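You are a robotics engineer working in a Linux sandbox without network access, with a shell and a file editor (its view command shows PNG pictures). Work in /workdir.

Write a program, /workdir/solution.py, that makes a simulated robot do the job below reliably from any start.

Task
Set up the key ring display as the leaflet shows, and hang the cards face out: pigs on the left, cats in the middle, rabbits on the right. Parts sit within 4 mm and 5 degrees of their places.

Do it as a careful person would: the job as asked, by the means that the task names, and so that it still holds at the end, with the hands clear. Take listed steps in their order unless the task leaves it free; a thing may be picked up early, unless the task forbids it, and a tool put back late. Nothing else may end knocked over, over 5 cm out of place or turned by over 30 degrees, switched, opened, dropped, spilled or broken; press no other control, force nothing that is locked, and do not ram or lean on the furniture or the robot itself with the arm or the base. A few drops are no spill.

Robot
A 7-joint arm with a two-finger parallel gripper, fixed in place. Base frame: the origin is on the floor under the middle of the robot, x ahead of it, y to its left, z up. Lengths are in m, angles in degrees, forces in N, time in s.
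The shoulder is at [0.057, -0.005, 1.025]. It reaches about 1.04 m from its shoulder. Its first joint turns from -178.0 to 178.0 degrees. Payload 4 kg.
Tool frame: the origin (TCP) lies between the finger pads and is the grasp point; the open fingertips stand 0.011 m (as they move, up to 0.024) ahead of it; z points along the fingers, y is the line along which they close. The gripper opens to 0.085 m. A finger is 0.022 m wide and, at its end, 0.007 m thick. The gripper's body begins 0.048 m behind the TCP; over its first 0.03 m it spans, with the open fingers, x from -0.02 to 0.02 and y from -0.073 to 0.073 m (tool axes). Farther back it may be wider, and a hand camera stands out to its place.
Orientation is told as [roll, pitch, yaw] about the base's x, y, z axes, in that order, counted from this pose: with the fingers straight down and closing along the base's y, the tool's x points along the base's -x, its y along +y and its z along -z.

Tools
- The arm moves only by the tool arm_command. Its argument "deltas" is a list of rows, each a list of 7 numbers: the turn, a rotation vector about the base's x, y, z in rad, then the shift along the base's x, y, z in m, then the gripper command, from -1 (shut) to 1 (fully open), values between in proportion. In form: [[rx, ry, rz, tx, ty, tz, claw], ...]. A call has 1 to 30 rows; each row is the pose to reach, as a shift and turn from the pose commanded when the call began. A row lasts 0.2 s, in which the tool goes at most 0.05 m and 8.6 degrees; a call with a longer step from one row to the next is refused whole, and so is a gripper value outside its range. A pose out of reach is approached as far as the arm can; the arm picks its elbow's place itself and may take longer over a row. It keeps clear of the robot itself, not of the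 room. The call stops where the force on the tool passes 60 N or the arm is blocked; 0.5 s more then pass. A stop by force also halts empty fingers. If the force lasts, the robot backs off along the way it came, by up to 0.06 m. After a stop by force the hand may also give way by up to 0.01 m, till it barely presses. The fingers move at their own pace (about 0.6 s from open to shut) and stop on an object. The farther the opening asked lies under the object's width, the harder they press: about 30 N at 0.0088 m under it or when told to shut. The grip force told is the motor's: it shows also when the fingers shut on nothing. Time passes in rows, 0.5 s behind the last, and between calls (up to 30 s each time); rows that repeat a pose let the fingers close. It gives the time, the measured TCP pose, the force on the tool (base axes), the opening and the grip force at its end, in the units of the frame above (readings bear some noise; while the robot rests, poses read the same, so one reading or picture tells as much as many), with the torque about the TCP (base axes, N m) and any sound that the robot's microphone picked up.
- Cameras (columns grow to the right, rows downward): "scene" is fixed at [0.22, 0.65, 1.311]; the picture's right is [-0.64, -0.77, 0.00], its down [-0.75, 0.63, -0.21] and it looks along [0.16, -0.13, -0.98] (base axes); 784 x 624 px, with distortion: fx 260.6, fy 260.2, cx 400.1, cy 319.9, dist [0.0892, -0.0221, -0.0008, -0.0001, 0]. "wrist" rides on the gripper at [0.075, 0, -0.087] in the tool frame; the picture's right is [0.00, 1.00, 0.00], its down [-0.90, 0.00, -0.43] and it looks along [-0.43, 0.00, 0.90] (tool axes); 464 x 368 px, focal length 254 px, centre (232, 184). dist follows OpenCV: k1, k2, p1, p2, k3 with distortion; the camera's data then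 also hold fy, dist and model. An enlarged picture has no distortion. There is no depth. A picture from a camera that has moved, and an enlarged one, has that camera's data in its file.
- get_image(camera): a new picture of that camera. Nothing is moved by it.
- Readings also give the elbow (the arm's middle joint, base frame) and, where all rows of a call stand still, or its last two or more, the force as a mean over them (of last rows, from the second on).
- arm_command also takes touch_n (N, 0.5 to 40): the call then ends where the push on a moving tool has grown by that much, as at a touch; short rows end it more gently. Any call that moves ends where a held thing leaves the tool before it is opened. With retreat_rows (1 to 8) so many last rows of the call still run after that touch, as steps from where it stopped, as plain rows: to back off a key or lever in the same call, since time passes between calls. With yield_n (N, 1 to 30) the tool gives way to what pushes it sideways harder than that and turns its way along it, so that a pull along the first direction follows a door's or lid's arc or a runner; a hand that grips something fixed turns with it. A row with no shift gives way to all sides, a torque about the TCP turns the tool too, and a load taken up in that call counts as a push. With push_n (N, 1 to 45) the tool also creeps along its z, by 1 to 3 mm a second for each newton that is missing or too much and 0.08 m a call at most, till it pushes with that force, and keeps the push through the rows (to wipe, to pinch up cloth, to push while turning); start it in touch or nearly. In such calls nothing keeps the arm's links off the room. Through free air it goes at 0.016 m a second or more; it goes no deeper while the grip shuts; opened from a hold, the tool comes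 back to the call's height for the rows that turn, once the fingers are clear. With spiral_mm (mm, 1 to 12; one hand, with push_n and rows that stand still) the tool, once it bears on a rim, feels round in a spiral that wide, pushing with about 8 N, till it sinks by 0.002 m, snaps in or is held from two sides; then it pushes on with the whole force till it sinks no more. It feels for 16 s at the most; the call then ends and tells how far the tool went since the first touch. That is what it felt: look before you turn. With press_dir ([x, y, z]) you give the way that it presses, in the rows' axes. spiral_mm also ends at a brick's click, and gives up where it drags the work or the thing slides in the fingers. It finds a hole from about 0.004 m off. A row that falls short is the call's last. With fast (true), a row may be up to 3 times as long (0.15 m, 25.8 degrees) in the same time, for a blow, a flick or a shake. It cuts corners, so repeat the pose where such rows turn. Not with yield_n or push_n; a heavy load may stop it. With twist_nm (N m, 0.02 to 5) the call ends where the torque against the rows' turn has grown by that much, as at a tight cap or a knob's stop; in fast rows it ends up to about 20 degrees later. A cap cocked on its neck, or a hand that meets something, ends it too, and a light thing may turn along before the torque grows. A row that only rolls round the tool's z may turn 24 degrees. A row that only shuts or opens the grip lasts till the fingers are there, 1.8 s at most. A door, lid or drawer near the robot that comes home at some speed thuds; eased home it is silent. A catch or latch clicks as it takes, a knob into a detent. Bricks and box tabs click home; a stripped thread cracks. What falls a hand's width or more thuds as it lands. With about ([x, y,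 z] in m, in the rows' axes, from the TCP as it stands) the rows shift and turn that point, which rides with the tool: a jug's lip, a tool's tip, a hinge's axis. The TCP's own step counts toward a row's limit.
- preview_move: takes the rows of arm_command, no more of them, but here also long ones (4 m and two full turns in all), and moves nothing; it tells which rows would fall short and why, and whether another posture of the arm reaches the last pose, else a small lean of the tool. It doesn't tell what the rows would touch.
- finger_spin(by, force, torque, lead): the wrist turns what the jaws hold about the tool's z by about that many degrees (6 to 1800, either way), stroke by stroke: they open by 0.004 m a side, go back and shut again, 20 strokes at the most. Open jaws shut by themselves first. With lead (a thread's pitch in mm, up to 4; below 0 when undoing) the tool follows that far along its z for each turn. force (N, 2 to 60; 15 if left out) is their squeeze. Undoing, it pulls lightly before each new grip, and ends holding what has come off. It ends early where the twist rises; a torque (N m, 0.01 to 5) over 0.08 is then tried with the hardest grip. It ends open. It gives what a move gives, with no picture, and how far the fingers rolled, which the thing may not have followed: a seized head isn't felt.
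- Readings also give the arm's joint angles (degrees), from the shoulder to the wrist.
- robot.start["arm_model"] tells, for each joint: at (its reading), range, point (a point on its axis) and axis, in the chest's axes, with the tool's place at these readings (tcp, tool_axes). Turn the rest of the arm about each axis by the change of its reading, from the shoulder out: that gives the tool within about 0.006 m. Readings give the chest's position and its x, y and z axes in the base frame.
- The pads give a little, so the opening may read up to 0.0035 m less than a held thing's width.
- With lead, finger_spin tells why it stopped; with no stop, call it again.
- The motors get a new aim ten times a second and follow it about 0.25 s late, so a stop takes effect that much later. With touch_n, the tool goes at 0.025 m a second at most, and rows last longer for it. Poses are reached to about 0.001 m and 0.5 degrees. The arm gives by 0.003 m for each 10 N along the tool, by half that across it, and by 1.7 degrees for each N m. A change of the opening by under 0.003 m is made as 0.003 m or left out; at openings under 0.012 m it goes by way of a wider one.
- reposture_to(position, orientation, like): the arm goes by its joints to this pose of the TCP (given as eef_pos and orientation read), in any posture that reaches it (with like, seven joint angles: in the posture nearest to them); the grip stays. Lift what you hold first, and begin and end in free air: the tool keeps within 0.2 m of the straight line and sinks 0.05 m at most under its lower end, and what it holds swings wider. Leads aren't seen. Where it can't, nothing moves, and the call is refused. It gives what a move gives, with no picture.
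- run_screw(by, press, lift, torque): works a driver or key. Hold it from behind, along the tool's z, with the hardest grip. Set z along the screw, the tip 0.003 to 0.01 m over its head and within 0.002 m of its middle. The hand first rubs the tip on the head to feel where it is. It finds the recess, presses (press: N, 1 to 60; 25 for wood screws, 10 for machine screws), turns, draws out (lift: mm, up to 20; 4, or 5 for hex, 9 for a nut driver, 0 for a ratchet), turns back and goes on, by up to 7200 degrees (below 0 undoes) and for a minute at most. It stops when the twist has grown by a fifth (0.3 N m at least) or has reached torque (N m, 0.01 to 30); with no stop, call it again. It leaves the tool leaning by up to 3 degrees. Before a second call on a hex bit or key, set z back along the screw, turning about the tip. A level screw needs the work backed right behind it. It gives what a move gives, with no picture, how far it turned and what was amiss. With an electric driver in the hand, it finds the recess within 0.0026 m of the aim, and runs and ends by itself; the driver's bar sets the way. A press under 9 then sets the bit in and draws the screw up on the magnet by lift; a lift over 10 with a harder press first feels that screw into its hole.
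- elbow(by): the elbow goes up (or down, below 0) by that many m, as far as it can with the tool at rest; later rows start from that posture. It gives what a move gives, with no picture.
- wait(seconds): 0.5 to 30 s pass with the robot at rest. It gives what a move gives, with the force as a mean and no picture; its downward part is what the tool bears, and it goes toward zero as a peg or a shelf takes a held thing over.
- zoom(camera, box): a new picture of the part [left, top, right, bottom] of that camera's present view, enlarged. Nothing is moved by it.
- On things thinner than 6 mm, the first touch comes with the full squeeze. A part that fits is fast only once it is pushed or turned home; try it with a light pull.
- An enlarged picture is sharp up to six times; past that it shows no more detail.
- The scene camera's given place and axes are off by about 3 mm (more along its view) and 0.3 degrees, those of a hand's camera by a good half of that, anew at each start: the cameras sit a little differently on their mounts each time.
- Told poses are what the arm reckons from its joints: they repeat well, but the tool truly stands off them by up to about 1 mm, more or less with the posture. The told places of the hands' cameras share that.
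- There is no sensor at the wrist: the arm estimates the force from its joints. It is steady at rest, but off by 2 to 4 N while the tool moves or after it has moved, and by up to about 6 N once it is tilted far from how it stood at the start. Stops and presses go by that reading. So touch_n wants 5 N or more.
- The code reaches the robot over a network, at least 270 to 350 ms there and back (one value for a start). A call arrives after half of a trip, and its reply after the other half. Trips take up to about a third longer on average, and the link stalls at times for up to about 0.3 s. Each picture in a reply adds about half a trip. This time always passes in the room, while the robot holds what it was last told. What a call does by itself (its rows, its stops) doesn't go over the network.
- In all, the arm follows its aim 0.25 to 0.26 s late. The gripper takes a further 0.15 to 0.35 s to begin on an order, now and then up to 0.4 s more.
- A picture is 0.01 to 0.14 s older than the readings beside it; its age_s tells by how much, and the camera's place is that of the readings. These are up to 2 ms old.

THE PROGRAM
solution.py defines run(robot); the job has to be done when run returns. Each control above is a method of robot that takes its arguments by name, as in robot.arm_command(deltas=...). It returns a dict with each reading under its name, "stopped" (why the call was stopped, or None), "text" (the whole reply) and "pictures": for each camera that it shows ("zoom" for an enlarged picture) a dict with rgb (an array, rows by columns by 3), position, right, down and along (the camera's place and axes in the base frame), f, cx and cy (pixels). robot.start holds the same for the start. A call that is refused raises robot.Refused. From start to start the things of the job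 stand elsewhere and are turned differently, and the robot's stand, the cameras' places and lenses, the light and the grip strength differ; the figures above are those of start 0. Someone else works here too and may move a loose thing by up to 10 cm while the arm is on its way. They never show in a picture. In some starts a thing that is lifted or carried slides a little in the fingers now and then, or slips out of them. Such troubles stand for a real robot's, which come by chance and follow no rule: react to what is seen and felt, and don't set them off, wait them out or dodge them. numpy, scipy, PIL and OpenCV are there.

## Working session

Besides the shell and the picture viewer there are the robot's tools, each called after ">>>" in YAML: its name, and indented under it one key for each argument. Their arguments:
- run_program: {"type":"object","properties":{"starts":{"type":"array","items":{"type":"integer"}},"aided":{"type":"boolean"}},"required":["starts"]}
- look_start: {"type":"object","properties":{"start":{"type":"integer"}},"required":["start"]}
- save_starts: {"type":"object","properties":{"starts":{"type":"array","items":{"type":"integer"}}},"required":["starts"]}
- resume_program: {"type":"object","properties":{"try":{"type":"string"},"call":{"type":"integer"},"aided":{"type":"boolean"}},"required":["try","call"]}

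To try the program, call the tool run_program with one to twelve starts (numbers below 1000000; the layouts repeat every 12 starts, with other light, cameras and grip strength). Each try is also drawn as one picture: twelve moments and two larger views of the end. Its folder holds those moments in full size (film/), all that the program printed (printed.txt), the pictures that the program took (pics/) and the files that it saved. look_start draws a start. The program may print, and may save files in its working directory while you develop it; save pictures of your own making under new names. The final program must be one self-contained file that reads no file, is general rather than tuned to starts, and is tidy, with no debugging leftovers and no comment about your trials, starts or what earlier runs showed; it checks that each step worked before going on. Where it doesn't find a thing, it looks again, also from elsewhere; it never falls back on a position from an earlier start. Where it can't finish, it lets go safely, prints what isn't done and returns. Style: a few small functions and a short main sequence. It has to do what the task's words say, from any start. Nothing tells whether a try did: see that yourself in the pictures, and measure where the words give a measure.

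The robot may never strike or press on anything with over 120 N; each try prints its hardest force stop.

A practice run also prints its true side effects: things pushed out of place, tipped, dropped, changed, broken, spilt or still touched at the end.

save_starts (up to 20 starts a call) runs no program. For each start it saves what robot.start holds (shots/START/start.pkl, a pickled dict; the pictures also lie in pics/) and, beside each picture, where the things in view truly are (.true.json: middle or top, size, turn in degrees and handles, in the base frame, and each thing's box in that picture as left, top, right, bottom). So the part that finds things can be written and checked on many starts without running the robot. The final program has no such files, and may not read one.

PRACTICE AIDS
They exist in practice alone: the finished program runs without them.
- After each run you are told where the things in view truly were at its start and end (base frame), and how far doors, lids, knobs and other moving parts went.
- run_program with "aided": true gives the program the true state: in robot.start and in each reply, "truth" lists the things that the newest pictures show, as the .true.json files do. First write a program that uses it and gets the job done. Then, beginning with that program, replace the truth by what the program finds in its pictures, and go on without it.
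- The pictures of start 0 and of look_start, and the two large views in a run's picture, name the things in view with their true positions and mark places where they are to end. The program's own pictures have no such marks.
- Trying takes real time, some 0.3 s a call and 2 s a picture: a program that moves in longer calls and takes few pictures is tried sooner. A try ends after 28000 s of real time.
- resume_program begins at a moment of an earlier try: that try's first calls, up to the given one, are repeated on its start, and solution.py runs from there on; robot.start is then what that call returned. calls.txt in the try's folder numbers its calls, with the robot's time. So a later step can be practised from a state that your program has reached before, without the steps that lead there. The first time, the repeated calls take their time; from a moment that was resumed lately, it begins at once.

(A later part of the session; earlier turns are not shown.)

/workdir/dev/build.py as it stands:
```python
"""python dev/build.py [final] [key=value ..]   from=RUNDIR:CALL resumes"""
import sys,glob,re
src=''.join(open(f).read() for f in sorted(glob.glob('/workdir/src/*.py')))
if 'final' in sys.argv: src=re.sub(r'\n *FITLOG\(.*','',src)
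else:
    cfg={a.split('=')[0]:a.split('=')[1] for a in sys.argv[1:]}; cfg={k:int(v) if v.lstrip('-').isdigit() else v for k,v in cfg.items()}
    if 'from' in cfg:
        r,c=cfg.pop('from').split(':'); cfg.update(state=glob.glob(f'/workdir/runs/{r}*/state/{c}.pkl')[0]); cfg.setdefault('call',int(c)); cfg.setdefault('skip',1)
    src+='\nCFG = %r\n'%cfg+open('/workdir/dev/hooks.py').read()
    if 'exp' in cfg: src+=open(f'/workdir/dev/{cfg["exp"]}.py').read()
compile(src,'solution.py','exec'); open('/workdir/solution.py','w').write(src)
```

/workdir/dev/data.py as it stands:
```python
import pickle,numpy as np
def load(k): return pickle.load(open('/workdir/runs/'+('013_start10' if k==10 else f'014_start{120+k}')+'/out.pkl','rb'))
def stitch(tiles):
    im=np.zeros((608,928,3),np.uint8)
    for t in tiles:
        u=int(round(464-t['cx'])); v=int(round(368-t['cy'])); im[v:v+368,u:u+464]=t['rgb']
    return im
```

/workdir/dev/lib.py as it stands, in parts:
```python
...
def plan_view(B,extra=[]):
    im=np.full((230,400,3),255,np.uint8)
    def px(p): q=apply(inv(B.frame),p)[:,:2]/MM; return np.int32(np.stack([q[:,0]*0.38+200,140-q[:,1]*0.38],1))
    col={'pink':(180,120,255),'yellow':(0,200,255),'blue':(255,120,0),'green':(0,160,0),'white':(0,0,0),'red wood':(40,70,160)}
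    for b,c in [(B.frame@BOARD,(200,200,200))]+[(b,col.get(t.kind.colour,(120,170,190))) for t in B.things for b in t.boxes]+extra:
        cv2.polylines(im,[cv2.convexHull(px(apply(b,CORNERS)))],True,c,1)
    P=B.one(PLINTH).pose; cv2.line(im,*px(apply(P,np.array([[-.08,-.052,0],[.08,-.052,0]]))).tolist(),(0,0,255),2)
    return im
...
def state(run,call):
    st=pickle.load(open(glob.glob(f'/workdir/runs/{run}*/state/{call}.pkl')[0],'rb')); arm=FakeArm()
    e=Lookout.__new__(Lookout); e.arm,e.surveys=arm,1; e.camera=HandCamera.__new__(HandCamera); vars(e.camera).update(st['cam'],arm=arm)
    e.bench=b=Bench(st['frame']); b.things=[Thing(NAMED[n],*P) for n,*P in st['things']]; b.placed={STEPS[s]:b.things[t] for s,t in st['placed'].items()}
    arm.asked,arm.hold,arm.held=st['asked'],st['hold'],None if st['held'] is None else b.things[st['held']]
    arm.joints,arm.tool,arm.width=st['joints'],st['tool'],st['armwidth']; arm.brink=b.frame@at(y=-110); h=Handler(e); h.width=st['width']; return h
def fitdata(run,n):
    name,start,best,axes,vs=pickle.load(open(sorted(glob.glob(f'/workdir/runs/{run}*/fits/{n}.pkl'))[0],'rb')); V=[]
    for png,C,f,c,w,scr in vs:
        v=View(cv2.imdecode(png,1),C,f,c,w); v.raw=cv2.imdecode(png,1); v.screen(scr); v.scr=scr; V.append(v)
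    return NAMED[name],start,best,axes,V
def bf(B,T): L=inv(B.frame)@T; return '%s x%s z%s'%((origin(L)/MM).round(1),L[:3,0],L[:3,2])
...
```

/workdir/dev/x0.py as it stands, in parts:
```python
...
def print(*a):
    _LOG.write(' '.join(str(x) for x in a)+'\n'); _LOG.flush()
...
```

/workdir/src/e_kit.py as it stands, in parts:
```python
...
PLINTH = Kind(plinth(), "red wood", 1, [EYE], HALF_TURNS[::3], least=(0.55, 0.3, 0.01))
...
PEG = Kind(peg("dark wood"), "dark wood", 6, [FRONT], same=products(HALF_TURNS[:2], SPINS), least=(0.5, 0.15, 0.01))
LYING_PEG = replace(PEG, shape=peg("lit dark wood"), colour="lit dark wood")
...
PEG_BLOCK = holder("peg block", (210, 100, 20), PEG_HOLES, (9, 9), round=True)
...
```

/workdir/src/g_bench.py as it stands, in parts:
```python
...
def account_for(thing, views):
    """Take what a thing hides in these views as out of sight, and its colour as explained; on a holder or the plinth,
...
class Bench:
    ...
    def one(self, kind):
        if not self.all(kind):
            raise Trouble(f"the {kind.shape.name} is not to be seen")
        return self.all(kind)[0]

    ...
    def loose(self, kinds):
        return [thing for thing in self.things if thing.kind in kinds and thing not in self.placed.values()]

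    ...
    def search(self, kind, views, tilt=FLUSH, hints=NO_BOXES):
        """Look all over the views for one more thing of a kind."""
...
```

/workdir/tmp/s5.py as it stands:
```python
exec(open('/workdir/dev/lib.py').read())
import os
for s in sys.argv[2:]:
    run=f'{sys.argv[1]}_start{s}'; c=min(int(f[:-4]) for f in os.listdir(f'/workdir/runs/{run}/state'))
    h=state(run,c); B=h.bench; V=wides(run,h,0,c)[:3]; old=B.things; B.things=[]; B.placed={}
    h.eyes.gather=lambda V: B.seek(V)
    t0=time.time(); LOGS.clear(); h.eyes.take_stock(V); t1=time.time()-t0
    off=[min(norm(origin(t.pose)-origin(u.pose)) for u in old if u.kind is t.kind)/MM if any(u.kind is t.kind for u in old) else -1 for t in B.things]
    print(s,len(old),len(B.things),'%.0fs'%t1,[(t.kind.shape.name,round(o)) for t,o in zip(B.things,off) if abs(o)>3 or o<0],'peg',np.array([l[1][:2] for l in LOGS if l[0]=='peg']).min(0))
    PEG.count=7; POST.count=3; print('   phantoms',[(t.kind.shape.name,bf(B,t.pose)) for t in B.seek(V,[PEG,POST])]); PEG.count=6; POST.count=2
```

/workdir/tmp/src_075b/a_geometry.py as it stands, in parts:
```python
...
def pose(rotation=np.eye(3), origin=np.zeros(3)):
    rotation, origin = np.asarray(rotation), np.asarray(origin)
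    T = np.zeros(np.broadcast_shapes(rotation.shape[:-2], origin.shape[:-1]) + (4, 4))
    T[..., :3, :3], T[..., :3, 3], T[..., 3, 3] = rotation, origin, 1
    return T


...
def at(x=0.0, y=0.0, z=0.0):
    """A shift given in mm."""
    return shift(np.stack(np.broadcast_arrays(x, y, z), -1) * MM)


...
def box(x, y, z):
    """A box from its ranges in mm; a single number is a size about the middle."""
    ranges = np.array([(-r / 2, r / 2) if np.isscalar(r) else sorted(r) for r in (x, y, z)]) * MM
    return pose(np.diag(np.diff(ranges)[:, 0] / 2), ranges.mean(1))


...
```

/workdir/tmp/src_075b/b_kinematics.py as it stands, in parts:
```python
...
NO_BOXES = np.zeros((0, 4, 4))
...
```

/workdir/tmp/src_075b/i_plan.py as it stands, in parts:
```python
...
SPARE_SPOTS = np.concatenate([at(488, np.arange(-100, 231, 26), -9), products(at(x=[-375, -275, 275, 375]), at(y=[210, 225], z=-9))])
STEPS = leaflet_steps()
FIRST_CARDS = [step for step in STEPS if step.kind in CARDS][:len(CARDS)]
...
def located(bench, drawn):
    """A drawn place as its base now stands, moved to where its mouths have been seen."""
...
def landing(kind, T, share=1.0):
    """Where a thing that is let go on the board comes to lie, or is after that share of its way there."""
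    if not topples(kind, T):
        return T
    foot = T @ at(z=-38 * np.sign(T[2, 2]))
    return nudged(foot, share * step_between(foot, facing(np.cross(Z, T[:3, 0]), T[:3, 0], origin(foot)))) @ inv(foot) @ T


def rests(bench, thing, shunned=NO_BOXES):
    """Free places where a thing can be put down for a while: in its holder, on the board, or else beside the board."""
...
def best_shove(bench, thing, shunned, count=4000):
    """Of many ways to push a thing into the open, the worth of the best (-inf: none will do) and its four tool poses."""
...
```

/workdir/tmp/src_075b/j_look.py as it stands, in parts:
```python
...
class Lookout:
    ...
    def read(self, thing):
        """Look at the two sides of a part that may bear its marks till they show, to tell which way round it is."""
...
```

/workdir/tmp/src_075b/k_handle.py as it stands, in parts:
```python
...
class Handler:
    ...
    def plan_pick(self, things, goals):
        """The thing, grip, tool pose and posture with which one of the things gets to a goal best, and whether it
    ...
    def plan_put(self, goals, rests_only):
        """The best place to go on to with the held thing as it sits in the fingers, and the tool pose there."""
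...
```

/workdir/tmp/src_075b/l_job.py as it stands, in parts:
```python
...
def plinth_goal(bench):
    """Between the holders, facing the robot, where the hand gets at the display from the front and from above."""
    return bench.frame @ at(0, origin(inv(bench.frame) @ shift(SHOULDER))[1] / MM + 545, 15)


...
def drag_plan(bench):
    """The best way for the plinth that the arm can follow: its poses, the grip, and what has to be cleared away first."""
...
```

```bash
cd /workdir && export OMP_NUM_THREADS=1 OPENBLAS_NUM_THREADS=1 && cat > tmp/pc4.py <<'E'
exec(open('/workdir/dev/lib.py').read())
h=state('075_start64',1312); B=h.bench
peg=B.loose([PEG])[0]; print(bf(B,peg.pose), bf(B,B.one(PEG_BLOCK).pose))
kind,start,best,axes,V=fitdata('075_start64',539)
B.things.remove(peg)
for o in B.things: account_for(o,V)
peg.pose=B.search(PEG,V,0.7,peg.pose[None]); B.things.append(peg); print(bf(B,peg.pose))
t=time.time(); p=h.plan_pick([peg],[located(B,STEPS[16])]); print(time.time()-t, p and (p[1].width,p[1].flaw,bf(B,p[2]),p[4]))
for _ in range(3):
    w,way=best_shove(B,peg,NO_BOXES); print(w,way is not None and [bf(B,T@at(z=24)) for T in way[1:3]])
# start 58
h=state('075_start58',169); B=h.bench
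way,grip,itw=drag_plan(B); print([ (t.kind.shape.name,bf(B,t.pose)) for t in itw])
zone = np.concatenate([way[::4] @ box(310, 145, 60), [way[-1] @ box(340, (-100, 90), 60)]])
for t in itw:
    R=rests(B,t,zone); print([(bf(B,r.pose),r.risk) for r in R][:4],len(R))
    t0=time.time(); p=h.plan_pick([t],R); print(time.time()-t0,p and (p[1].width,p[1].flaw,p[4]))
    if p:
        h.arm.held=t; h.arm.hold=inv(p[1].pose); h.width=p[1].width; pl,tool=h.plan_put(R,False); print('put',bf(B,pl.pose),pl in R); h.arm.held=None
        t.pose=landing(t.kind,pl.pose); B.one(PLINTH).pose=plinth_goal(B); B.placed[STEPS[0]]=B.one(PLINTH)
        for s in STEPS[1:11]:
            th=B.loose([s.kind])[0]; th.pose=located(B,s).rest; B.placed[s]=th
        st=[s for s in FIRST_CARDS if s.kind is t.kind][0]
        p=h.plan_pick([t],[located(B,st)]); print('later',p and (p[1].width,p[1].flaw,p[4]))
cv2.imwrite('tmp/a.png',cv2.resize(plan_view(B),None,fx=2,fy=2))
E
python tmp/pc4.py
```

```text
[175.9 -84.5   7. ] x[-0.95 -0.32  0.01] z[-0.31  0.93  0.17] [290.2 -89.4   0.1] x[ 1.    0.01 -0.  ] z[ 0. -0.  1.]
[173.2 -77.8   5. ] x[-0.97 -0.23  0.01] z[-0.23  0.97 -0.02]
0.05582785606384277 None
-inf False
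-1.4693622117608889 ['[ 172.5 -120.8    6.5] x[0.05 0.99 0.13] z[ 0.4   0.1  -0.91]', '[171.9 -66.1   6.5] x[0.05 0.99 0.13] z[ 0.4   0.1  -0.91]']
-1.4594311512128126 ['[170.2 -37.1   5.4] x[ 0.07 -0.98 -0.18] z[ 0.21  0.19 -0.96]', '[170.1 -79.7   5.4] x[ 0.07 -0.98 -0.18] z[ 0.21  0.19 -0.96]']
[('yellow card', '[105.6 -57.    1. ] x[-0.29 -0.96 -0.01] z[ 0.96 -0.29  0.01]')]
[('[488.  -74.    3.1] x[1. 0. 0.] z[ 0.   -0.97 -0.24]', np.float64(3.5)), ('[488.  -74.    3.1] x[0. 1. 0.] z[ 0.97 -0.   -0.24]', np.float64(3.5)), ('[488.  -74.    3.1] x[-1.  0.  0.] z[ 0.    0.97 -0.24]', np.float64(3.5)), ('[488.  -74.    3.1] x[-0. -1.  0.] z[-0.97  0.   -0.24]', np.float64(3.5))] 16
2.5754151344299316 (0.046, np.float64(0.9324029396061675), np.True_)
put [488.  -74.   -7.9] x[-1.  0.  0.] z[-0. -1.  0.] True
later (0.046, np.float64(0.8897734132551341), np.True_)
```

```bash
cd /workdir && export OMP_NUM_THREADS=1 OPENBLAS_NUM_THREADS=1 && (python tmp/s5.py 075 57 58 59 > tmp/o0 2>&1 & python tmp/s5.py 075 61 62 64 > tmp/o1 2>&1; wait); cut -c1-200 tmp/o0 tmp/o1 | tail -20; python dev/build.py until=45
```

```text
57 24 24 9s [] peg [0.78 0.72]
   phantoms []
58 24 24 13s [('post', 3), ('leaflet', 4), ('header', 3)] peg [0.77 0.75]
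   phantoms [('peg', '[293.4 111.7  20.2] x[ 0.1   0.97 -0.22] z[ 0.98 -0.07  0.16]'), ('post', '[-233.3  -96.   102.3] x[ 0.   -1.    0.01] z[-0.53  0.    0.85]')]
59 24 24 11s [('blue card', 4)] peg [0.68 0.71]
   phantoms [('peg', '[294.2 110.9  22.1] x[ 0.01 -0.94 -0.33] z[-0.99 -0.05  0.13]'), ('post', '[-224.8  -96.9  117.6] x[ 0.01 -1.    0.  ] z[-0.  0.  1.]')]
61 24 24 20s [('leaflet', 7)] peg [0.76 0.68]
   phantoms [('peg', '[369.4 -33.6   6.3] x[-0.   -0.98  0.2 ] z[-0.99 -0.03 -0.15]')]
62 24 24 9s [('post', 3)] peg [0.77 0.7 ]
   phantoms [('peg', '[413.6   0.3   0.6] x[-0.29 -0.96  0.  ] z[-0.96  0.29 -0.02]'), ('post', '[24.4 11.  47.4] x[ 0.   -0.97 -0.23] z[1.   0.   0.01]')]
64 24 24 12s [] peg [0.69 0.52]
   phantoms []
```

>>> run_program:
  starts: [65]
  aided: true

```text
start 65: the program ran to its end; ended at 107 s after 45 calls; force stops 0; side effects: none; picture: runs/076_start65/film.png
truly, at the start (base frame, m): display plinth middle [0.286, 0.607, 0.764], turned -52.0 degrees; grooved post middle [-0.094, 0.618, 0.764], turned 43.0 degrees; grooved post middle [-0.048, 0.665, 0.764], turned 43.0 degrees; peg panel middle [0.081, 0.804, 0.797], turned -44.0 degrees; dark wooden peg middle [0.308, 0.316, 0.78], turned -44.0 degrees; pig key ring card middle [0.528, 0.421, 0.756], turned 28.0 degrees; dark wooden peg middle [0.348, 0.278, 0.78], turned -44.0 degrees; cat key ring card middle [0.549, 0.351, 0.761], turned -44.0 degrees; dark wooden peg middle [0.387, 0.24, 0.78], turned -44.0 degrees; rabbit key ring card middle [0.427, 0.428, 0.792], turned -44.0 degrees; peg panel middle [0.043, 0.765, 0.797], turned -44.0 degrees; dark wooden peg middle [0.27, 0.277, 0.78], turned -44.0 degrees; pig key ring card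 middle [0.596, 0.229, 0.744], turned 73.0 degrees; dark wooden peg middle [0.31, 0.239, 0.78], turned -44.0 degrees; cat key ring card middle [0.378, 0.378, 0.792], turned -44.0 degrees; dark wooden peg middle [0.35, 0.201, 0.78], turned -44.0 degrees
truly, at the end (base frame, m): display plinth middle [0.286, 0.607, 0.764], turned -52.0 degrees; grooved post middle [-0.094, 0.618, 0.764], turned 43.0 degrees; grooved post middle [-0.048, 0.665, 0.764], turned 43.0 degrees; peg panel middle [0.081, 0.804, 0.797], turned -44.0 degrees; dark wooden peg middle [0.308, 0.316, 0.78], turned -44.0 degrees; pig key ring card middle [0.528, 0.421, 0.756], turned 28.0 degrees; dark wooden peg middle [0.348, 0.278, 0.78], turned -44.0 degrees; cat key ring card middle [0.549, 0.351, 0.761], turned -44.0 degrees; dark wooden peg middle [0.387, 0.24, 0.78], turned -44.0 degrees; rabbit key ring card middle [0.427, 0.428, 0.792], turned -44.0 degrees; peg panel middle [0.043, 0.765, 0.797], turned -44.0 degrees; dark wooden peg middle [0.27, 0.277, 0.78], turned -44.0 degrees; pig key ring card middle [0.596, 0.229, 0.744], turned 73.0 degrees; dark wooden peg middle [0.31, 0.239, 0.78], turned -44.0 degrees; cat key ring card middle [0.378, 0.378, 0.792], turned -44.0 degrees; dark wooden peg middle [0.35, 0.201, 0.78], turned -44.0 degrees
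halt until
calls 45 real 132 cpu 36 troubles 0
```

```bash
cd /workdir && cp -r src tmp/src_077 && python dev/build.py chaos=2 limit=3400 same=4
```

```text
(no output)
```

>>> run_program:
  starts: [65,66,67,68,69,70,71,72]
  aided: true

```text
start 65: the program ran to its end; ended at 2810 s after 1308 calls; force stops 0; side effects: none; picture: runs/077_start65/film.png
truly, at the start (base frame, m): display plinth middle [0.286, 0.607, 0.764], turned -52.0 degrees; grooved post middle [-0.094, 0.618, 0.764], turned 43.0 degrees; grooved post middle [-0.048, 0.665, 0.764], turned 43.0 degrees; peg panel middle [0.081, 0.804, 0.797], turned -44.0 degrees; dark wooden peg middle [0.308, 0.316, 0.78], turned -44.0 degrees; pig key ring card middle [0.528, 0.421, 0.756], turned 28.0 degrees; dark wooden peg middle [0.348, 0.278, 0.78], turned -44.0 degrees; cat key ring card middle [0.549, 0.351, 0.761], turned -44.0 degrees; dark wooden peg middle [0.387, 0.24, 0.78], turned -44.0 degrees; rabbit key ring card middle [0.427, 0.428, 0.792], turned -44.0 degrees; peg panel middle [0.043, 0.765, 0.797], turned -44.0 degrees; dark wooden peg middle [0.27, 0.277, 0.78], turned -44.0 degrees; pig key ring card middle [0.596, 0.229, 0.744], turned 73.0 degrees; dark wooden peg middle [0.31, 0.239, 0.78], turned -44.0 degrees; cat key ring card middle [0.378, 0.378, 0.792], turned -44.0 degrees; dark wooden peg middle [0.35, 0.201, 0.78], turned -44.0 degrees
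truly, at the end (base frame, m): display plinth middle [0.263, 0.566, 0.764], turned -45.0 degrees; grooved post middle [0.192, 0.654, 0.866], turned -45.0 degrees; grooved post middle [0.35, 0.497, 0.866], turned 135.0 degrees; peg panel middle [0.269, 0.577, 0.905], turned -45.0 degrees; dark wooden peg middle [0.256, 0.561, 0.85], turned -135.0 degrees; pig key ring card middle [0.205, 0.6, 0.905], turned -47.0 degrees; dark wooden peg middle [0.299, 0.518, 0.934], turned -32.0 degrees; cat key ring card middle [0.142, 0.531, 0.753], turned -76.0 degrees; dark wooden peg middle [0.3, 0.516, 0.849], turned -135.0 degrees; rabbit key ring card middle [0.294, 0.51, 0.821], turned -45.0 degrees; peg panel middle [0.271, 0.576, 0.821], turned -45.0 degrees; dark wooden peg middle [0.255, 0.562, 0.934], turned -48.0 degrees; pig key ring card middle [0.207, 0.598, 0.821], turned -44.0 degrees; dark wooden peg middle [0.212, 0.604, 0.85], turned 144.0 degrees; cat key ring card middle [0.251, 0.556, 0.821], turned -46.0 degrees; dark wooden peg middle [0.211, 0.606, 0.934], turned -47.0 degrees
Trouble: a thing slipped out of the fingers
Trouble: a post is not to be seen
Trouble: there is no place for the post as it is held
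Trouble: a thing slipped out of the fingers
Trouble: the finial could not be taken
Trouble: the finial could not be taken
Trouble: a thing slipped out of the fingers
halt time
calls 1307 real 3402 cpu 565 troubles 7

start 66: the program ran to its end; ended at 2829 s after 1335 calls; force stops 0; side effects: none; picture: runs/077_start66/film.png
truly, at the start (base frame, m): display plinth middle [0.303, 0.579, 0.764], turned -142.0 degrees; grooved post middle [-0.006, 0.63, 0.764], turned 41.0 degrees; grooved post middle [0.042, 0.674, 0.764], turned 41.0 degrees; peg panel middle [0.181, 0.803, 0.797], turned -48.0 degrees; dark wooden peg middle [0.373, 0.301, 0.78], turned -48.0 degrees; pig key ring card middle [0.61, 0.384, 0.756], turned 54.0 degrees; dark wooden peg middle [0.41, 0.26, 0.78], turned -48.0 degrees; cat key ring card middle [0.647, 0.373, 0.748], turned -137.0 degrees; dark wooden peg middle [0.447, 0.219, 0.78], turned -48.0 degrees; rabbit key ring card middle [0.521, 0.473, 0.756], turned 53.0 degrees; peg panel middle [0.14, 0.767, 0.797], turned -48.0 degrees; dark wooden peg middle [0.333, 0.265, 0.78], turned -48.0 degrees; pig key ring card middle [0.555, 0.238, 0.792], turned -48.0 degrees; dark wooden peg middle [0.37, 0.224, 0.78], turned -48.0 degrees; cat key ring card middle [0.448, 0.357, 0.792], turned -48.0 degrees; dark wooden peg middle [0.406, 0.183, 0.78], turned -48.0 degrees
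truly, at the end (base frame, m): display plinth middle [0.32, 0.532, 0.764], turned -49.0 degrees; grooved post middle [0.258, 0.624, 0.866], turned -49.0 degrees; grooved post middle [0.402, 0.457, 0.866], turned 131.0 degrees; peg panel middle [0.329, 0.541, 0.905], turned -49.0 degrees; dark wooden peg middle [0.353, 0.48, 0.934], turned -69.0 degrees; pig key ring card middle [0.265, 0.567, 0.905], turned -48.0 degrees; dark wooden peg middle [0.272, 0.574, 0.934], turned -140.0 degrees; cat key ring card middle [0.306, 0.521, 0.905], turned -50.0 degrees; dark wooden peg middle [0.313, 0.527, 0.934], turned -57.0 degrees; rabbit key ring card middle [0.347, 0.474, 0.906], turned -50.0 degrees; peg panel middle [0.329, 0.541, 0.821], turned -49.0 degrees; dark wooden peg middle [0.272, 0.574, 0.85], turned -53.0 degrees; pig key ring card middle [0.268, 0.57, 0.821], turned -44.0 degrees; dark wooden peg middle [0.313, 0.526, 0.849], turned -140.0 degrees; cat key ring card middle [0.306, 0.52, 0.821], turned -50.0 degrees; dark wooden peg middle [0.353, 0.48, 0.85], turned -57.0 degrees
Trouble: a thing slipped out of the fingers
Trouble: a thing slipped out of the fingers
Trouble: a thing slipped out of the fingers
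Trouble: the peg has been moved
halt time
calls 1332 real 3416 cpu 465 troubles 4

start 67: the program ran to its end; ended at 2758 s after 1127 calls; force stops 0; side effects: none; picture: runs/077_start67/film.png
truly, at the start (base frame, m): display plinth middle [0.218, 0.622, 0.764], turned 50.0 degrees; grooved post middle [-0.046, 0.648, 0.764], turned 49.0 degrees; grooved post middle [0.0, 0.694, 0.764], turned 49.0 degrees; peg panel middle [0.132, 0.832, 0.797], turned -45.0 degrees; dark wooden peg middle [0.35, 0.34, 0.78], turned -45.0 degrees; pig key ring card middle [0.565, 0.523, 0.744], turned 129.0 degrees; dark wooden peg middle [0.389, 0.301, 0.78], turned -45.0 degrees; cat key ring card middle [0.66, 0.358, 0.756], turned 21.0 degrees; dark wooden peg middle [0.428, 0.262, 0.78], turned -45.0 degrees; rabbit key ring card middle [0.471, 0.45, 0.792], turned -45.0 degrees; peg panel middle [0.093, 0.793, 0.797], turned -45.0 degrees; dark wooden peg middle [0.312, 0.302, 0.78], turned -45.0 degrees; pig key ring card middle [0.478, 0.261, 0.76], turned -66.0 degrees; dark wooden peg middle [0.351, 0.263, 0.78], turned -45.0 degrees; cat key ring card middle [0.338, 0.417, 0.756], turned 93.0 degrees; dark wooden peg middle [0.39, 0.224, 0.78], turned -45.0 degrees
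truly, at the end (base frame, m): display plinth middle [0.279, 0.559, 0.764], turned -44.0 degrees; grooved post middle [0.209, 0.644, 0.866], turned -44.0 degrees; grooved post middle [0.368, 0.489, 0.866], turned 136.0 degrees; peg panel middle [0.287, 0.567, 0.905], turned -44.0 degrees; dark wooden peg middle [0.23, 0.595, 0.851], turned -52.0 degrees; pig key ring card middle [0.039, 0.596, 0.756], turned 45.0 degrees; dark wooden peg middle [0.319, 0.509, 0.85], turned -135.0 degrees; cat key ring card middle [0.192, 0.873, 0.744], turned 20.0 degrees; dark wooden peg middle [0.428, 0.262, 0.78], turned -45.0 degrees; rabbit key ring card middle [0.471, 0.45, 0.792], turned -45.0 degrees; peg panel middle [0.288, 0.567, 0.821], turned -44.0 degrees; dark wooden peg middle [0.274, 0.552, 0.85], turned -134.0 degrees; pig key ring card middle [0.142, 0.49, 0.756], turned -135.0 degrees; dark wooden peg middle [0.351, 0.263, 0.78], turned -45.0 degrees; dark wooden peg middle [0.378, 0.215, 0.773], turned -23.0 degrees; rabbit key ring card middle [0.478, 0.344, 0.792], turned -45.0 degrees
Trouble: the post has gone astray
Trouble: the finial did not go in
Trouble: a thing slipped out of the fingers
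Trouble: chaos
Trouble: a thing slipped out of the fingers
Trouble: the yellow card has gone astray
halt time
calls 1126 real 3401 cpu 678 troubles 6

start 68: the program ran to its end; ended at 2970 s after 1319 calls; force stops 0; side effects: none; picture: runs/077_start68/film.png
truly, at the start (base frame, m): display plinth middle [0.226, 0.388, 0.764], turned -135.0 degrees; grooved post middle [-0.028, 0.565, 0.764], turned -127.0 degrees; grooved post middle [0.019, 0.61, 0.764], turned -127.0 degrees; peg panel middle [0.153, 0.744, 0.797], turned -46.0 degrees; dark wooden peg middle [0.361, 0.247, 0.78], turned -46.0 degrees; pig key ring card middle [0.657, 0.308, 0.746], turned 124.0 degrees; dark wooden peg middle [0.399, 0.207, 0.78], turned -46.0 degrees; cat key ring card middle [0.686, 0.247, 0.755], turned 20.0 degrees; dark wooden peg middle [0.437, 0.167, 0.78], turned -46.0 degrees; rabbit key ring card middle [0.508, 0.374, 0.761], turned -75.0 degrees; peg panel middle [0.114, 0.706, 0.797], turned -46.0 degrees; dark wooden peg middle [0.322, 0.21, 0.78], turned -46.0 degrees; pig key ring card middle [0.595, 0.132, 0.753], turned 135.0 degrees; dark wooden peg middle [0.36, 0.17, 0.78], turned -46.0 degrees; cat key ring card middle [0.417, 0.307, 0.761], turned 154.0 degrees; dark wooden peg middle [0.398, 0.13, 0.78], turned -46.0 degrees
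truly, at the end (base frame, m): display plinth middle [0.33, 0.504, 0.764], turned -47.0 degrees; grooved post middle [0.414, 0.432, 0.866], turned 132.0 degrees; grooved post middle [0.265, 0.594, 0.866], turned -47.0 degrees; peg panel middle [0.339, 0.514, 0.905], turned -47.0 degrees; dark wooden peg middle [0.366, 0.452, 0.849], turned -55.0 degrees; pig key ring card middle [0.274, 0.356, 0.756], turned -137.0 degrees; dark wooden peg middle [0.324, 0.498, 0.849], turned -137.0 degrees; cat key ring card middle [0.241, 0.439, 0.753], turned -46.0 degrees; dark wooden peg middle [0.392, 0.18, 0.773], turned 69.0 degrees; rabbit key ring card middle [0.192, 0.329, 0.756], turned 43.0 degrees; peg panel middle [0.34, 0.513, 0.821], turned -48.0 degrees; dark wooden peg middle [0.323, 0.5, 0.934], turned 43.0 degrees; pig key ring card middle [0.276, 0.539, 0.821], turned -52.0 degrees; dark wooden peg middle [0.282, 0.546, 0.934], turned -41.0 degrees; cat key ring card middle [0.316, 0.491, 0.821], turned -48.0 degrees; rabbit key ring card middle [0.359, 0.446, 0.821], turned -46.0 degrees
Trouble: a thing slipped out of the fingers
Trouble: a thing slipped out of the fingers
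Trouble: a thing slipped out of the fingers
Trouble: the arm found no way
Trouble: the arm found no way
Trouble: a thing slipped out of the fingers
halt time
calls 1312 real 3408 cpu 486 troubles 6

start 69: the program ran to its end; ended at 1419 s after 525 calls; force stops 0; side effects: none; picture: runs/077_start69/film.png
truly, at the start (base frame, m): display plinth middle [0.262, 0.524, 0.764], turned -161.0 degrees; grooved post middle [-0.046, 0.659, 0.764], turned -48.0 degrees; grooved post middle [0.001, 0.705, 0.764], turned -48.0 degrees; peg panel middle [0.133, 0.841, 0.797], turned -45.0 degrees; dark wooden peg middle [0.349, 0.348, 0.78], turned -45.0 degrees; pig key ring card middle [0.618, 0.462, 0.744], turned 114.0 degrees; dark wooden peg middle [0.388, 0.309, 0.78], turned -45.0 degrees; cat key ring card middle [0.583, 0.344, 0.792], turned -45.0 degrees; dark wooden peg middle [0.426, 0.27, 0.78], turned -45.0 degrees; rabbit key ring card middle [0.476, 0.54, 0.756], turned 62.0 degrees; peg panel middle [0.094, 0.803, 0.797], turned -45.0 degrees; dark wooden peg middle [0.311, 0.31, 0.78], turned -45.0 degrees; pig key ring card middle [0.533, 0.295, 0.792], turned -45.0 degrees; dark wooden peg middle [0.349, 0.271, 0.78], turned -45.0 degrees; cat key ring card middle [0.421, 0.409, 0.792], turned -45.0 degrees; dark wooden peg middle [0.388, 0.232, 0.78], turned -45.0 degrees
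truly, at the end (base frame, m): display plinth middle [0.271, 0.565, 0.764], turned -47.0 degrees; grooved post middle [0.205, 0.654, 0.866], turned -46.0 degrees; grooved post middle [0.356, 0.494, 0.866], turned 133.0 degrees; peg panel middle [0.157, 0.824, 0.805], turned -45.0 degrees; dark wooden peg middle [0.349, 0.348, 0.78], turned -45.0 degrees; pig key ring card middle [0.618, 0.462, 0.744], turned 114.0 degrees; dark wooden peg middle [0.388, 0.309, 0.78], turned -45.0 degrees; cat key ring card middle [0.583, 0.344, 0.792], turned -45.0 degrees; dark wooden peg middle [0.427, 0.27, 0.78], turned -45.0 degrees; rabbit key ring card middle [0.476, 0.54, 0.756], turned 62.0 degrees; peg panel middle [0.281, 0.574, 0.821], turned -47.0 degrees; pig key ring card middle [0.533, 0.295, 0.792], turned -45.0 degrees; dark wooden peg middle [0.349, 0.271, 0.78], turned -45.0 degrees; cat key ring card middle [0.421, 0.409, 0.792], turned -45.0 degrees; dark wooden peg middle [0.388, 0.232, 0.78], turned -45.0 degrees; rabbit key ring card middle [0.477, 0.352, 0.792], turned -45.0 degrees
Trouble: a thing slipped out of the fingers
Trouble: a thing slipped out of the fingers
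Trouble: the panel has gone astray
Trouble: the panel has gone astray
Trouble: the panel has been moved
Trouble: the panel has gone astray
halt troubles
calls 524 real 1814 cpu 395 troubles 6

start 70: the program ran to its end; ended at 2800 s after 1344 calls; force stops 0; side effects: none; picture: runs/077_start70/film.png
truly, at the start (base frame, m): display plinth middle [0.35, 0.441, 0.764], turned 23.0 degrees; grooved post middle [0.067, 0.573, 0.764], turned -114.0 degrees; grooved post middle [0.114, 0.618, 0.764], turned -114.0 degrees; peg panel middle [0.249, 0.752, 0.797], turned -46.0 degrees; dark wooden peg middle [0.455, 0.255, 0.78], turned -46.0 degrees; pig key ring card middle [0.634, 0.304, 0.792], turned -46.0 degrees; dark wooden peg middle [0.493, 0.215, 0.78], turned -46.0 degrees; cat key ring card middle [0.689, 0.246, 0.792], turned -46.0 degrees; dark wooden peg middle [0.531, 0.175, 0.78], turned -46.0 degrees; rabbit key ring card middle [0.639, 0.45, 0.744], turned 134.0 degrees; peg panel middle [0.209, 0.714, 0.797], turned -46.0 degrees; dark wooden peg middle [0.416, 0.218, 0.78], turned -46.0 degrees; pig key ring card middle [0.594, 0.193, 0.756], turned -136.0 degrees; dark wooden peg middle [0.454, 0.178, 0.78], turned -46.0 degrees; cat key ring card middle [0.471, 0.344, 0.756], turned 164.0 degrees; dark wooden peg middle [0.492, 0.138, 0.78], turned -46.0 degrees
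truly, at the end (base frame, m): display plinth middle [0.373, 0.46, 0.764], turned -45.0 degrees; grooved post middle [0.304, 0.549, 0.866], turned -45.0 degrees; grooved post middle [0.46, 0.39, 0.866], turned 134.0 degrees; peg panel middle [0.38, 0.471, 0.905], turned -45.0 degrees; dark wooden peg middle [0.367, 0.454, 0.849], turned -136.0 degrees; pig key ring card middle [0.316, 0.492, 0.82], turned -50.0 degrees; dark wooden peg middle [0.41, 0.409, 0.849], turned -47.0 degrees; cat key ring card middle [0.36, 0.448, 0.821], turned -49.0 degrees; dark wooden peg middle [0.409, 0.411, 0.934], turned -130.0 degrees; rabbit key ring card middle [0.403, 0.405, 0.905], turned -44.0 degrees; peg panel middle [0.382, 0.469, 0.821], turned -45.0 degrees; dark wooden peg middle [0.322, 0.498, 0.849], turned -135.0 degrees; pig key ring card middle [0.314, 0.493, 0.905], turned -44.0 degrees; dark wooden peg middle [0.32, 0.5, 0.933], turned 45.0 degrees; cat key ring card middle [0.357, 0.448, 0.905], turned -47.0 degrees; dark wooden peg middle [0.365, 0.455, 0.934], turned -35.0 degrees
Trouble: a thing slipped out of the fingers
Trouble: a thing slipped out of the fingers
halt time
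calls 1343 real 3407 cpu 413 troubles 2

start 71: the program ran to its end; ended at 2906 s after 1463 calls; force stops 0; side effects: none; picture: runs/077_start71/film.png
truly, at the start (base frame, m): display plinth middle [0.28, 0.413, 0.764], turned 83.0 degrees; grooved post middle [-0.04, 0.547, 0.764], turned -25.0 degrees; grooved post middle [0.004, 0.594, 0.764], turned -25.0 degrees; peg panel middle [0.131, 0.736, 0.797], turned -43.0 degrees; dark wooden peg middle [0.366, 0.252, 0.78], turned -43.0 degrees; pig key ring card middle [0.542, 0.312, 0.792], turned -43.0 degrees; dark wooden peg middle [0.407, 0.214, 0.78], turned -43.0 degrees; cat key ring card middle [0.632, 0.312, 0.756], turned 37.0 degrees; dark wooden peg middle [0.447, 0.177, 0.78], turned -43.0 degrees; rabbit key ring card middle [0.547, 0.409, 0.755], turned -157.0 degrees; peg panel middle [0.093, 0.696, 0.797], turned -43.0 degrees; dark wooden peg middle [0.33, 0.212, 0.78], turned -43.0 degrees; pig key ring card middle [0.649, 0.197, 0.754], turned 146.0 degrees; dark wooden peg middle [0.37, 0.175, 0.78], turned -43.0 degrees; cat key ring card middle [0.436, 0.315, 0.792], turned -43.0 degrees; dark wooden peg middle [0.41, 0.137, 0.78], turned -43.0 degrees
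truly, at the end (base frame, m): display plinth middle [0.32, 0.502, 0.764], turned -42.0 degrees; grooved post middle [0.248, 0.585, 0.866], turned -42.0 degrees; grooved post middle [0.41, 0.437, 0.866], turned 138.0 degrees; peg panel middle [0.329, 0.511, 0.905], turned -42.0 degrees; dark wooden peg middle [0.361, 0.454, 0.85], turned -53.0 degrees; pig key ring card middle [0.264, 0.532, 0.821], turned -50.0 degrees; dark wooden peg middle [0.314, 0.495, 0.849], turned -132.0 degrees; cat key ring card middle [0.308, 0.488, 0.905], turned -42.0 degrees; dark wooden peg middle [0.361, 0.453, 0.934], turned -32.0 degrees; rabbit key ring card middle [0.354, 0.446, 0.905], turned -41.0 degrees; peg panel middle [0.329, 0.511, 0.821], turned -42.0 degrees; dark wooden peg middle [0.269, 0.536, 0.85], turned -43.0 degrees; pig key ring card middle [0.263, 0.53, 0.905], turned -44.0 degrees; dark wooden peg middle [0.269, 0.536, 0.934], turned -49.0 degrees; cat key ring card middle [0.309, 0.49, 0.821], turned -46.0 degrees; dark wooden peg middle [0.314, 0.495, 0.934], turned 139.0 degrees
Trouble: a thing slipped out of the fingers
Trouble: a thing slipped out of the fingers
Trouble: a thing slipped out of the fingers
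Trouble: a thing slipped out of the fingers
Trouble: the peg could not be taken
Trouble: the pink card could not be taken
Trouble: the blue card can't be reached
halt time
calls 1462 real 3401 cpu 393 troubles 7

start 72: the program ran to its end; ended at 2885 s after 1383 calls; force stops 0; side effects: none; picture: runs/077_start72/film.png
truly, at the start (base frame, m): display plinth middle [0.401, 0.472, 0.764], turned -133.0 degrees; grooved post middle [0.021, 0.632, 0.764], turned -1.0 degrees; grooved post middle [0.066, 0.679, 0.764], turned -1.0 degrees; peg panel middle [0.193, 0.821, 0.797], turned -43.0 degrees; dark wooden peg middle [0.428, 0.336, 0.78], turned -43.0 degrees; pig key ring card middle [0.608, 0.504, 0.754], turned -9.0 degrees; dark wooden peg middle [0.468, 0.299, 0.78], turned -43.0 degrees; cat key ring card middle [0.704, 0.333, 0.761], turned -110.0 degrees; dark wooden peg middle [0.508, 0.261, 0.78], turned -43.0 degrees; rabbit key ring card middle [0.545, 0.451, 0.792], turned -43.0 degrees; peg panel middle [0.155, 0.781, 0.797], turned -43.0 degrees; dark wooden peg middle [0.391, 0.297, 0.78], turned -43.0 degrees; pig key ring card middle [0.619, 0.279, 0.774], turned -31.0 degrees; dark wooden peg middle [0.431, 0.259, 0.78], turned -43.0 degrees; cat key ring card middle [0.497, 0.4, 0.792], turned -43.0 degrees; dark wooden peg middle [0.471, 0.222, 0.78], turned -43.0 degrees
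truly, at the end (base frame, m): display plinth middle [0.31, 0.515, 0.764], turned -44.0 degrees; grooved post middle [0.239, 0.6, 0.866], turned -44.0 degrees; grooved post middle [0.398, 0.447, 0.866], turned 136.0 degrees; peg panel middle [0.318, 0.524, 0.821], turned -44.0 degrees; dark wooden peg middle [0.259, 0.551, 0.934], turned 129.0 degrees; pig key ring card middle [0.252, 0.545, 0.821], turned -48.0 degrees; dark wooden peg middle [0.347, 0.466, 0.85], turned -54.0 degrees; cat key ring card middle [0.298, 0.499, 0.905], turned -42.0 degrees; dark wooden peg middle [0.349, 0.466, 0.934], turned -42.0 degrees; rabbit key ring card middle [0.341, 0.46, 0.821], turned -47.0 degrees; peg panel middle [0.319, 0.524, 0.905], turned -44.0 degrees; dark wooden peg middle [0.302, 0.507, 0.849], turned -135.0 degrees; pig key ring card middle [0.253, 0.544, 0.905], turned -45.0 degrees; dark wooden peg middle [0.259, 0.552, 0.85], turned -134.0 degrees; cat key ring card middle [0.294, 0.499, 0.82], turned -44.0 degrees; dark wooden peg middle [0.305, 0.508, 0.934], turned -39.0 degrees
Trouble: a thing slipped out of the fingers
Trouble: the panel has gone astray
Trouble: a thing slipped out of the fingers
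Trouble: a thing slipped out of the fingers
Trouble: the arm found no way
halt time
calls 1382 real 3400 cpu 449 troubles 5
```

```bash
cd /workdir; grep -v "fit#" runs/077_start69/log.txt | awk '$1>=215' | cut -c1-200 | grep -v "arm_command" | head -90
```

```text
217 810s examine panel[11 -69 44] x[1 0 0] z[0 0 1] -> panel[0 -63 43] x[1 0.1 0] z[0 0 1] ERR [-0.2 3 0.1]
217 810s TEST shove True
217 810s read panel[0 -63 43] x[1 0.1 0] z[0 0 1]
219 817s pick panel[-1 -64 44] x[1 0.1 0] z[0 0 1] grip15@[-17 0 22] z[-0.3 0 -0.9] x[-0.9 0 0.3] 
228 832s grasp -> True w14.8 g32
230 838s put step3 panel[0 46 73] x[1 0 0] z[0 0 1] 
252 919s release left 1.6
253 923s insert 0.0 -> True 
255 925s carry_out step4 panel
255 925s pick panel[-296 129 49] x[1 0 0] z[0 0 1] grip15@[26 0 23] z[-0.6 0 -0.8] x[-0.8 0 0.6] 
267 942s grasp -> True w15.1 g33
269 948s put step4 panel[-1 47 156] x[1 0 0] z[0 0 1] 
270 952s TROUBLE Slipped('a thing slipped out of the fingers') ['carry_out', 'fe', 'fetch', 'bring', 'put', 'travel', 'reach', 'leave', 'line', 'follow', 'rows', 'note']
270 952s look_over
299 1024s recall 
299 1030s inspect header[-295 18 33] x[-1 0 0] z[0 0 1] 
305 1046s examine header[-282 59 18] x[-1 -0.1 0] z[0 0.4 0.9] -> header[-290 31 34] x[1 0 0] z[0 -0.2 1] 
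310 1096s examine panel[-278 46 12] x[1 0 0] z[0 1 0] -> GONE ERR [-11.8 -88.3 -44.8]
316 1122s examine panel[288 -98 13] x[-1 0 0] z[0 1 0] -> GONE ERR [289.4 -144.2 -60.3]
320 1148s examine panel[85 -178 43] x[1 0 0] z[0 0.1 -1] -> GONE ERR [85.8 -224.3 -29.7]
320 1148s rummage 
330 1168s examine panel[-277 61 13] x[-1 0 0] z[0 1 0] -> panel[-279 46 14] x[-1 0 0] z[0 -1 0.1] ERR [-12.7 -88 -43]
330 1168s missing [] undone [4, 5, 6, 7, 8, 9, 10, 11, 12, 13, 14, 15, 16, 17, 18, 19]
330 1168s carry_out step4 panel
330 1168s read panel[-279 46 14] x[-1 0 0] z[0 -1 0.1]
332 1174s free step4 panel[-2 47 157] x[1 0 0] z[0 0 1]
332 1176s shove panel[-279 47 13] x[1 0 0] z[0 1 0]
344 1222s examine panel[-265 8 13] x[1 0 0] z[0 1 0] -> GONE ERR [2 -125.6 -43.6]
344 1222s TROUBLE Trouble('the panel has gone astray') ['carry_out', 'fe', 'fetch', 'free', 'shove']
344 1222s look_over
370 1257s recall 
370 1279s inspect header[-290 31 34] x[1 0 0] z[0 -0.2 1] 
378 1307s examine header[-281 63 15] x[1 0 0] z[0 -0.1 1] -> GONE 
385 1331s examine header[-291 25 34] x[1 0 0] z[0 0 -1] -> header[-290 25 33] x[-1 0 0] z[0 0 1] 
390 1344s examine panel[-278 45 15] x[1 0 0] z[0 1 0] -> panel[-278 46 12] x[1 0 0] z[0 -1 0] ERR [-10.3 -87.7 -45.2]
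390 1344s missing [] undone [4, 5, 6, 7, 8, 9, 10, 11, 12, 13, 14, 15, 16, 17, 18, 19]
390 1344s carry_out step4 panel
390 1344s read panel[-278 46 12] x[1 0 0] z[0 -1 0]
392 1347s free step4 panel[-2 47 157] x[1 0 0] z[0 0 1]
392 1348s shove panel[-277 46 12] x[1 0 0] z[0 -1 0]
405 1387s examine panel[-234 5 12] x[1 0 0] z[0 -1 0] -> GONE ERR [32.9 -127.8 -44.8]
405 1387s TROUBLE Trouble('the panel has gone astray') ['carry_out', 'fe', 'fetch', 'free', 'shove']
405 1387s look_over
433 1431s recall 
433 1461s inspect panel[269 7 40] x[-1 0 0] z[0 0 1] 
440 1486s examine panel[247 79 36] x[-1 -0.1 0] z[0 0.3 1] -> GONE ERR [248.5 32 -37.1]
448 1505s examine panel[-278 45 13] x[1 0 0] z[0 1 0] -> GONE ERR [-11.6 -88.4 -44.1]
452 1519s examine panel[288 -97 14] x[1 0 0] z[0 -1 0] -> GONE ERR [289.7 -143.7 -59.3]
452 1531s rummage 
463 1558s examine panel[-273 138 45] x[1 0 0] z[0 0 1] -> panel[-264 140 56] x[1 -0.1 0.1] z[-0.1 0 1] ERR [2.9 7.3 -1.4]
463 1558s missing [] undone [4, 5, 6, 7, 8, 9, 10, 11, 12, 13, 14, 15, 16, 17, 18, 19]
463 1558s carry_out step4 panel
463 1558s read panel[-264 140 56] x[1 -0.1 0.1] z[-0.1 0 1]
470 1590s examine panel[-265 137 58] x[1 0 0.1] z[-0.1 0 1] -> GONE ERR [1.2 3.5 0.5]
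470 1590s TROUBLE Trouble('the panel has been moved') ['carry_out', 'fe', 'fetch', 'bring', 'read', 'sight']
470 1590s look_over
502 1689s recall 
509 1763s examine panel[-276 44 17] x[1 0 0] z[0 1 0] -> panel[-277 45 13] x[1 0 0] z[0 -1 0] ERR [-10.6 -87.8 -44.1]
509 1764s missing [] undone [4, 5, 6, 7, 8, 9, 10, 11, 12, 13, 14, 15, 16, 17, 18, 19]
509 1764s carry_out step4 panel
509 1764s read panel[-277 45 13] x[1 0 0] z[0 -1 0]
511 1769s free step4 panel[0 48 157] x[1 0 0] z[0 0 1]
511 1770s shove panel[-277 45 12] x[-1 0 0] z[0 -1 0]
524 1814s examine panel[-232 15 12] x[-1 0 0] z[0 -1 0] -> GONE ERR [34.9 -118.2 -44.9]
524 1814s TROUBLE Trouble('the panel has gone astray') ['carry_out', 'fe', 'fetch', 'free', 'shove']
524 1814s END t 1418.6
```

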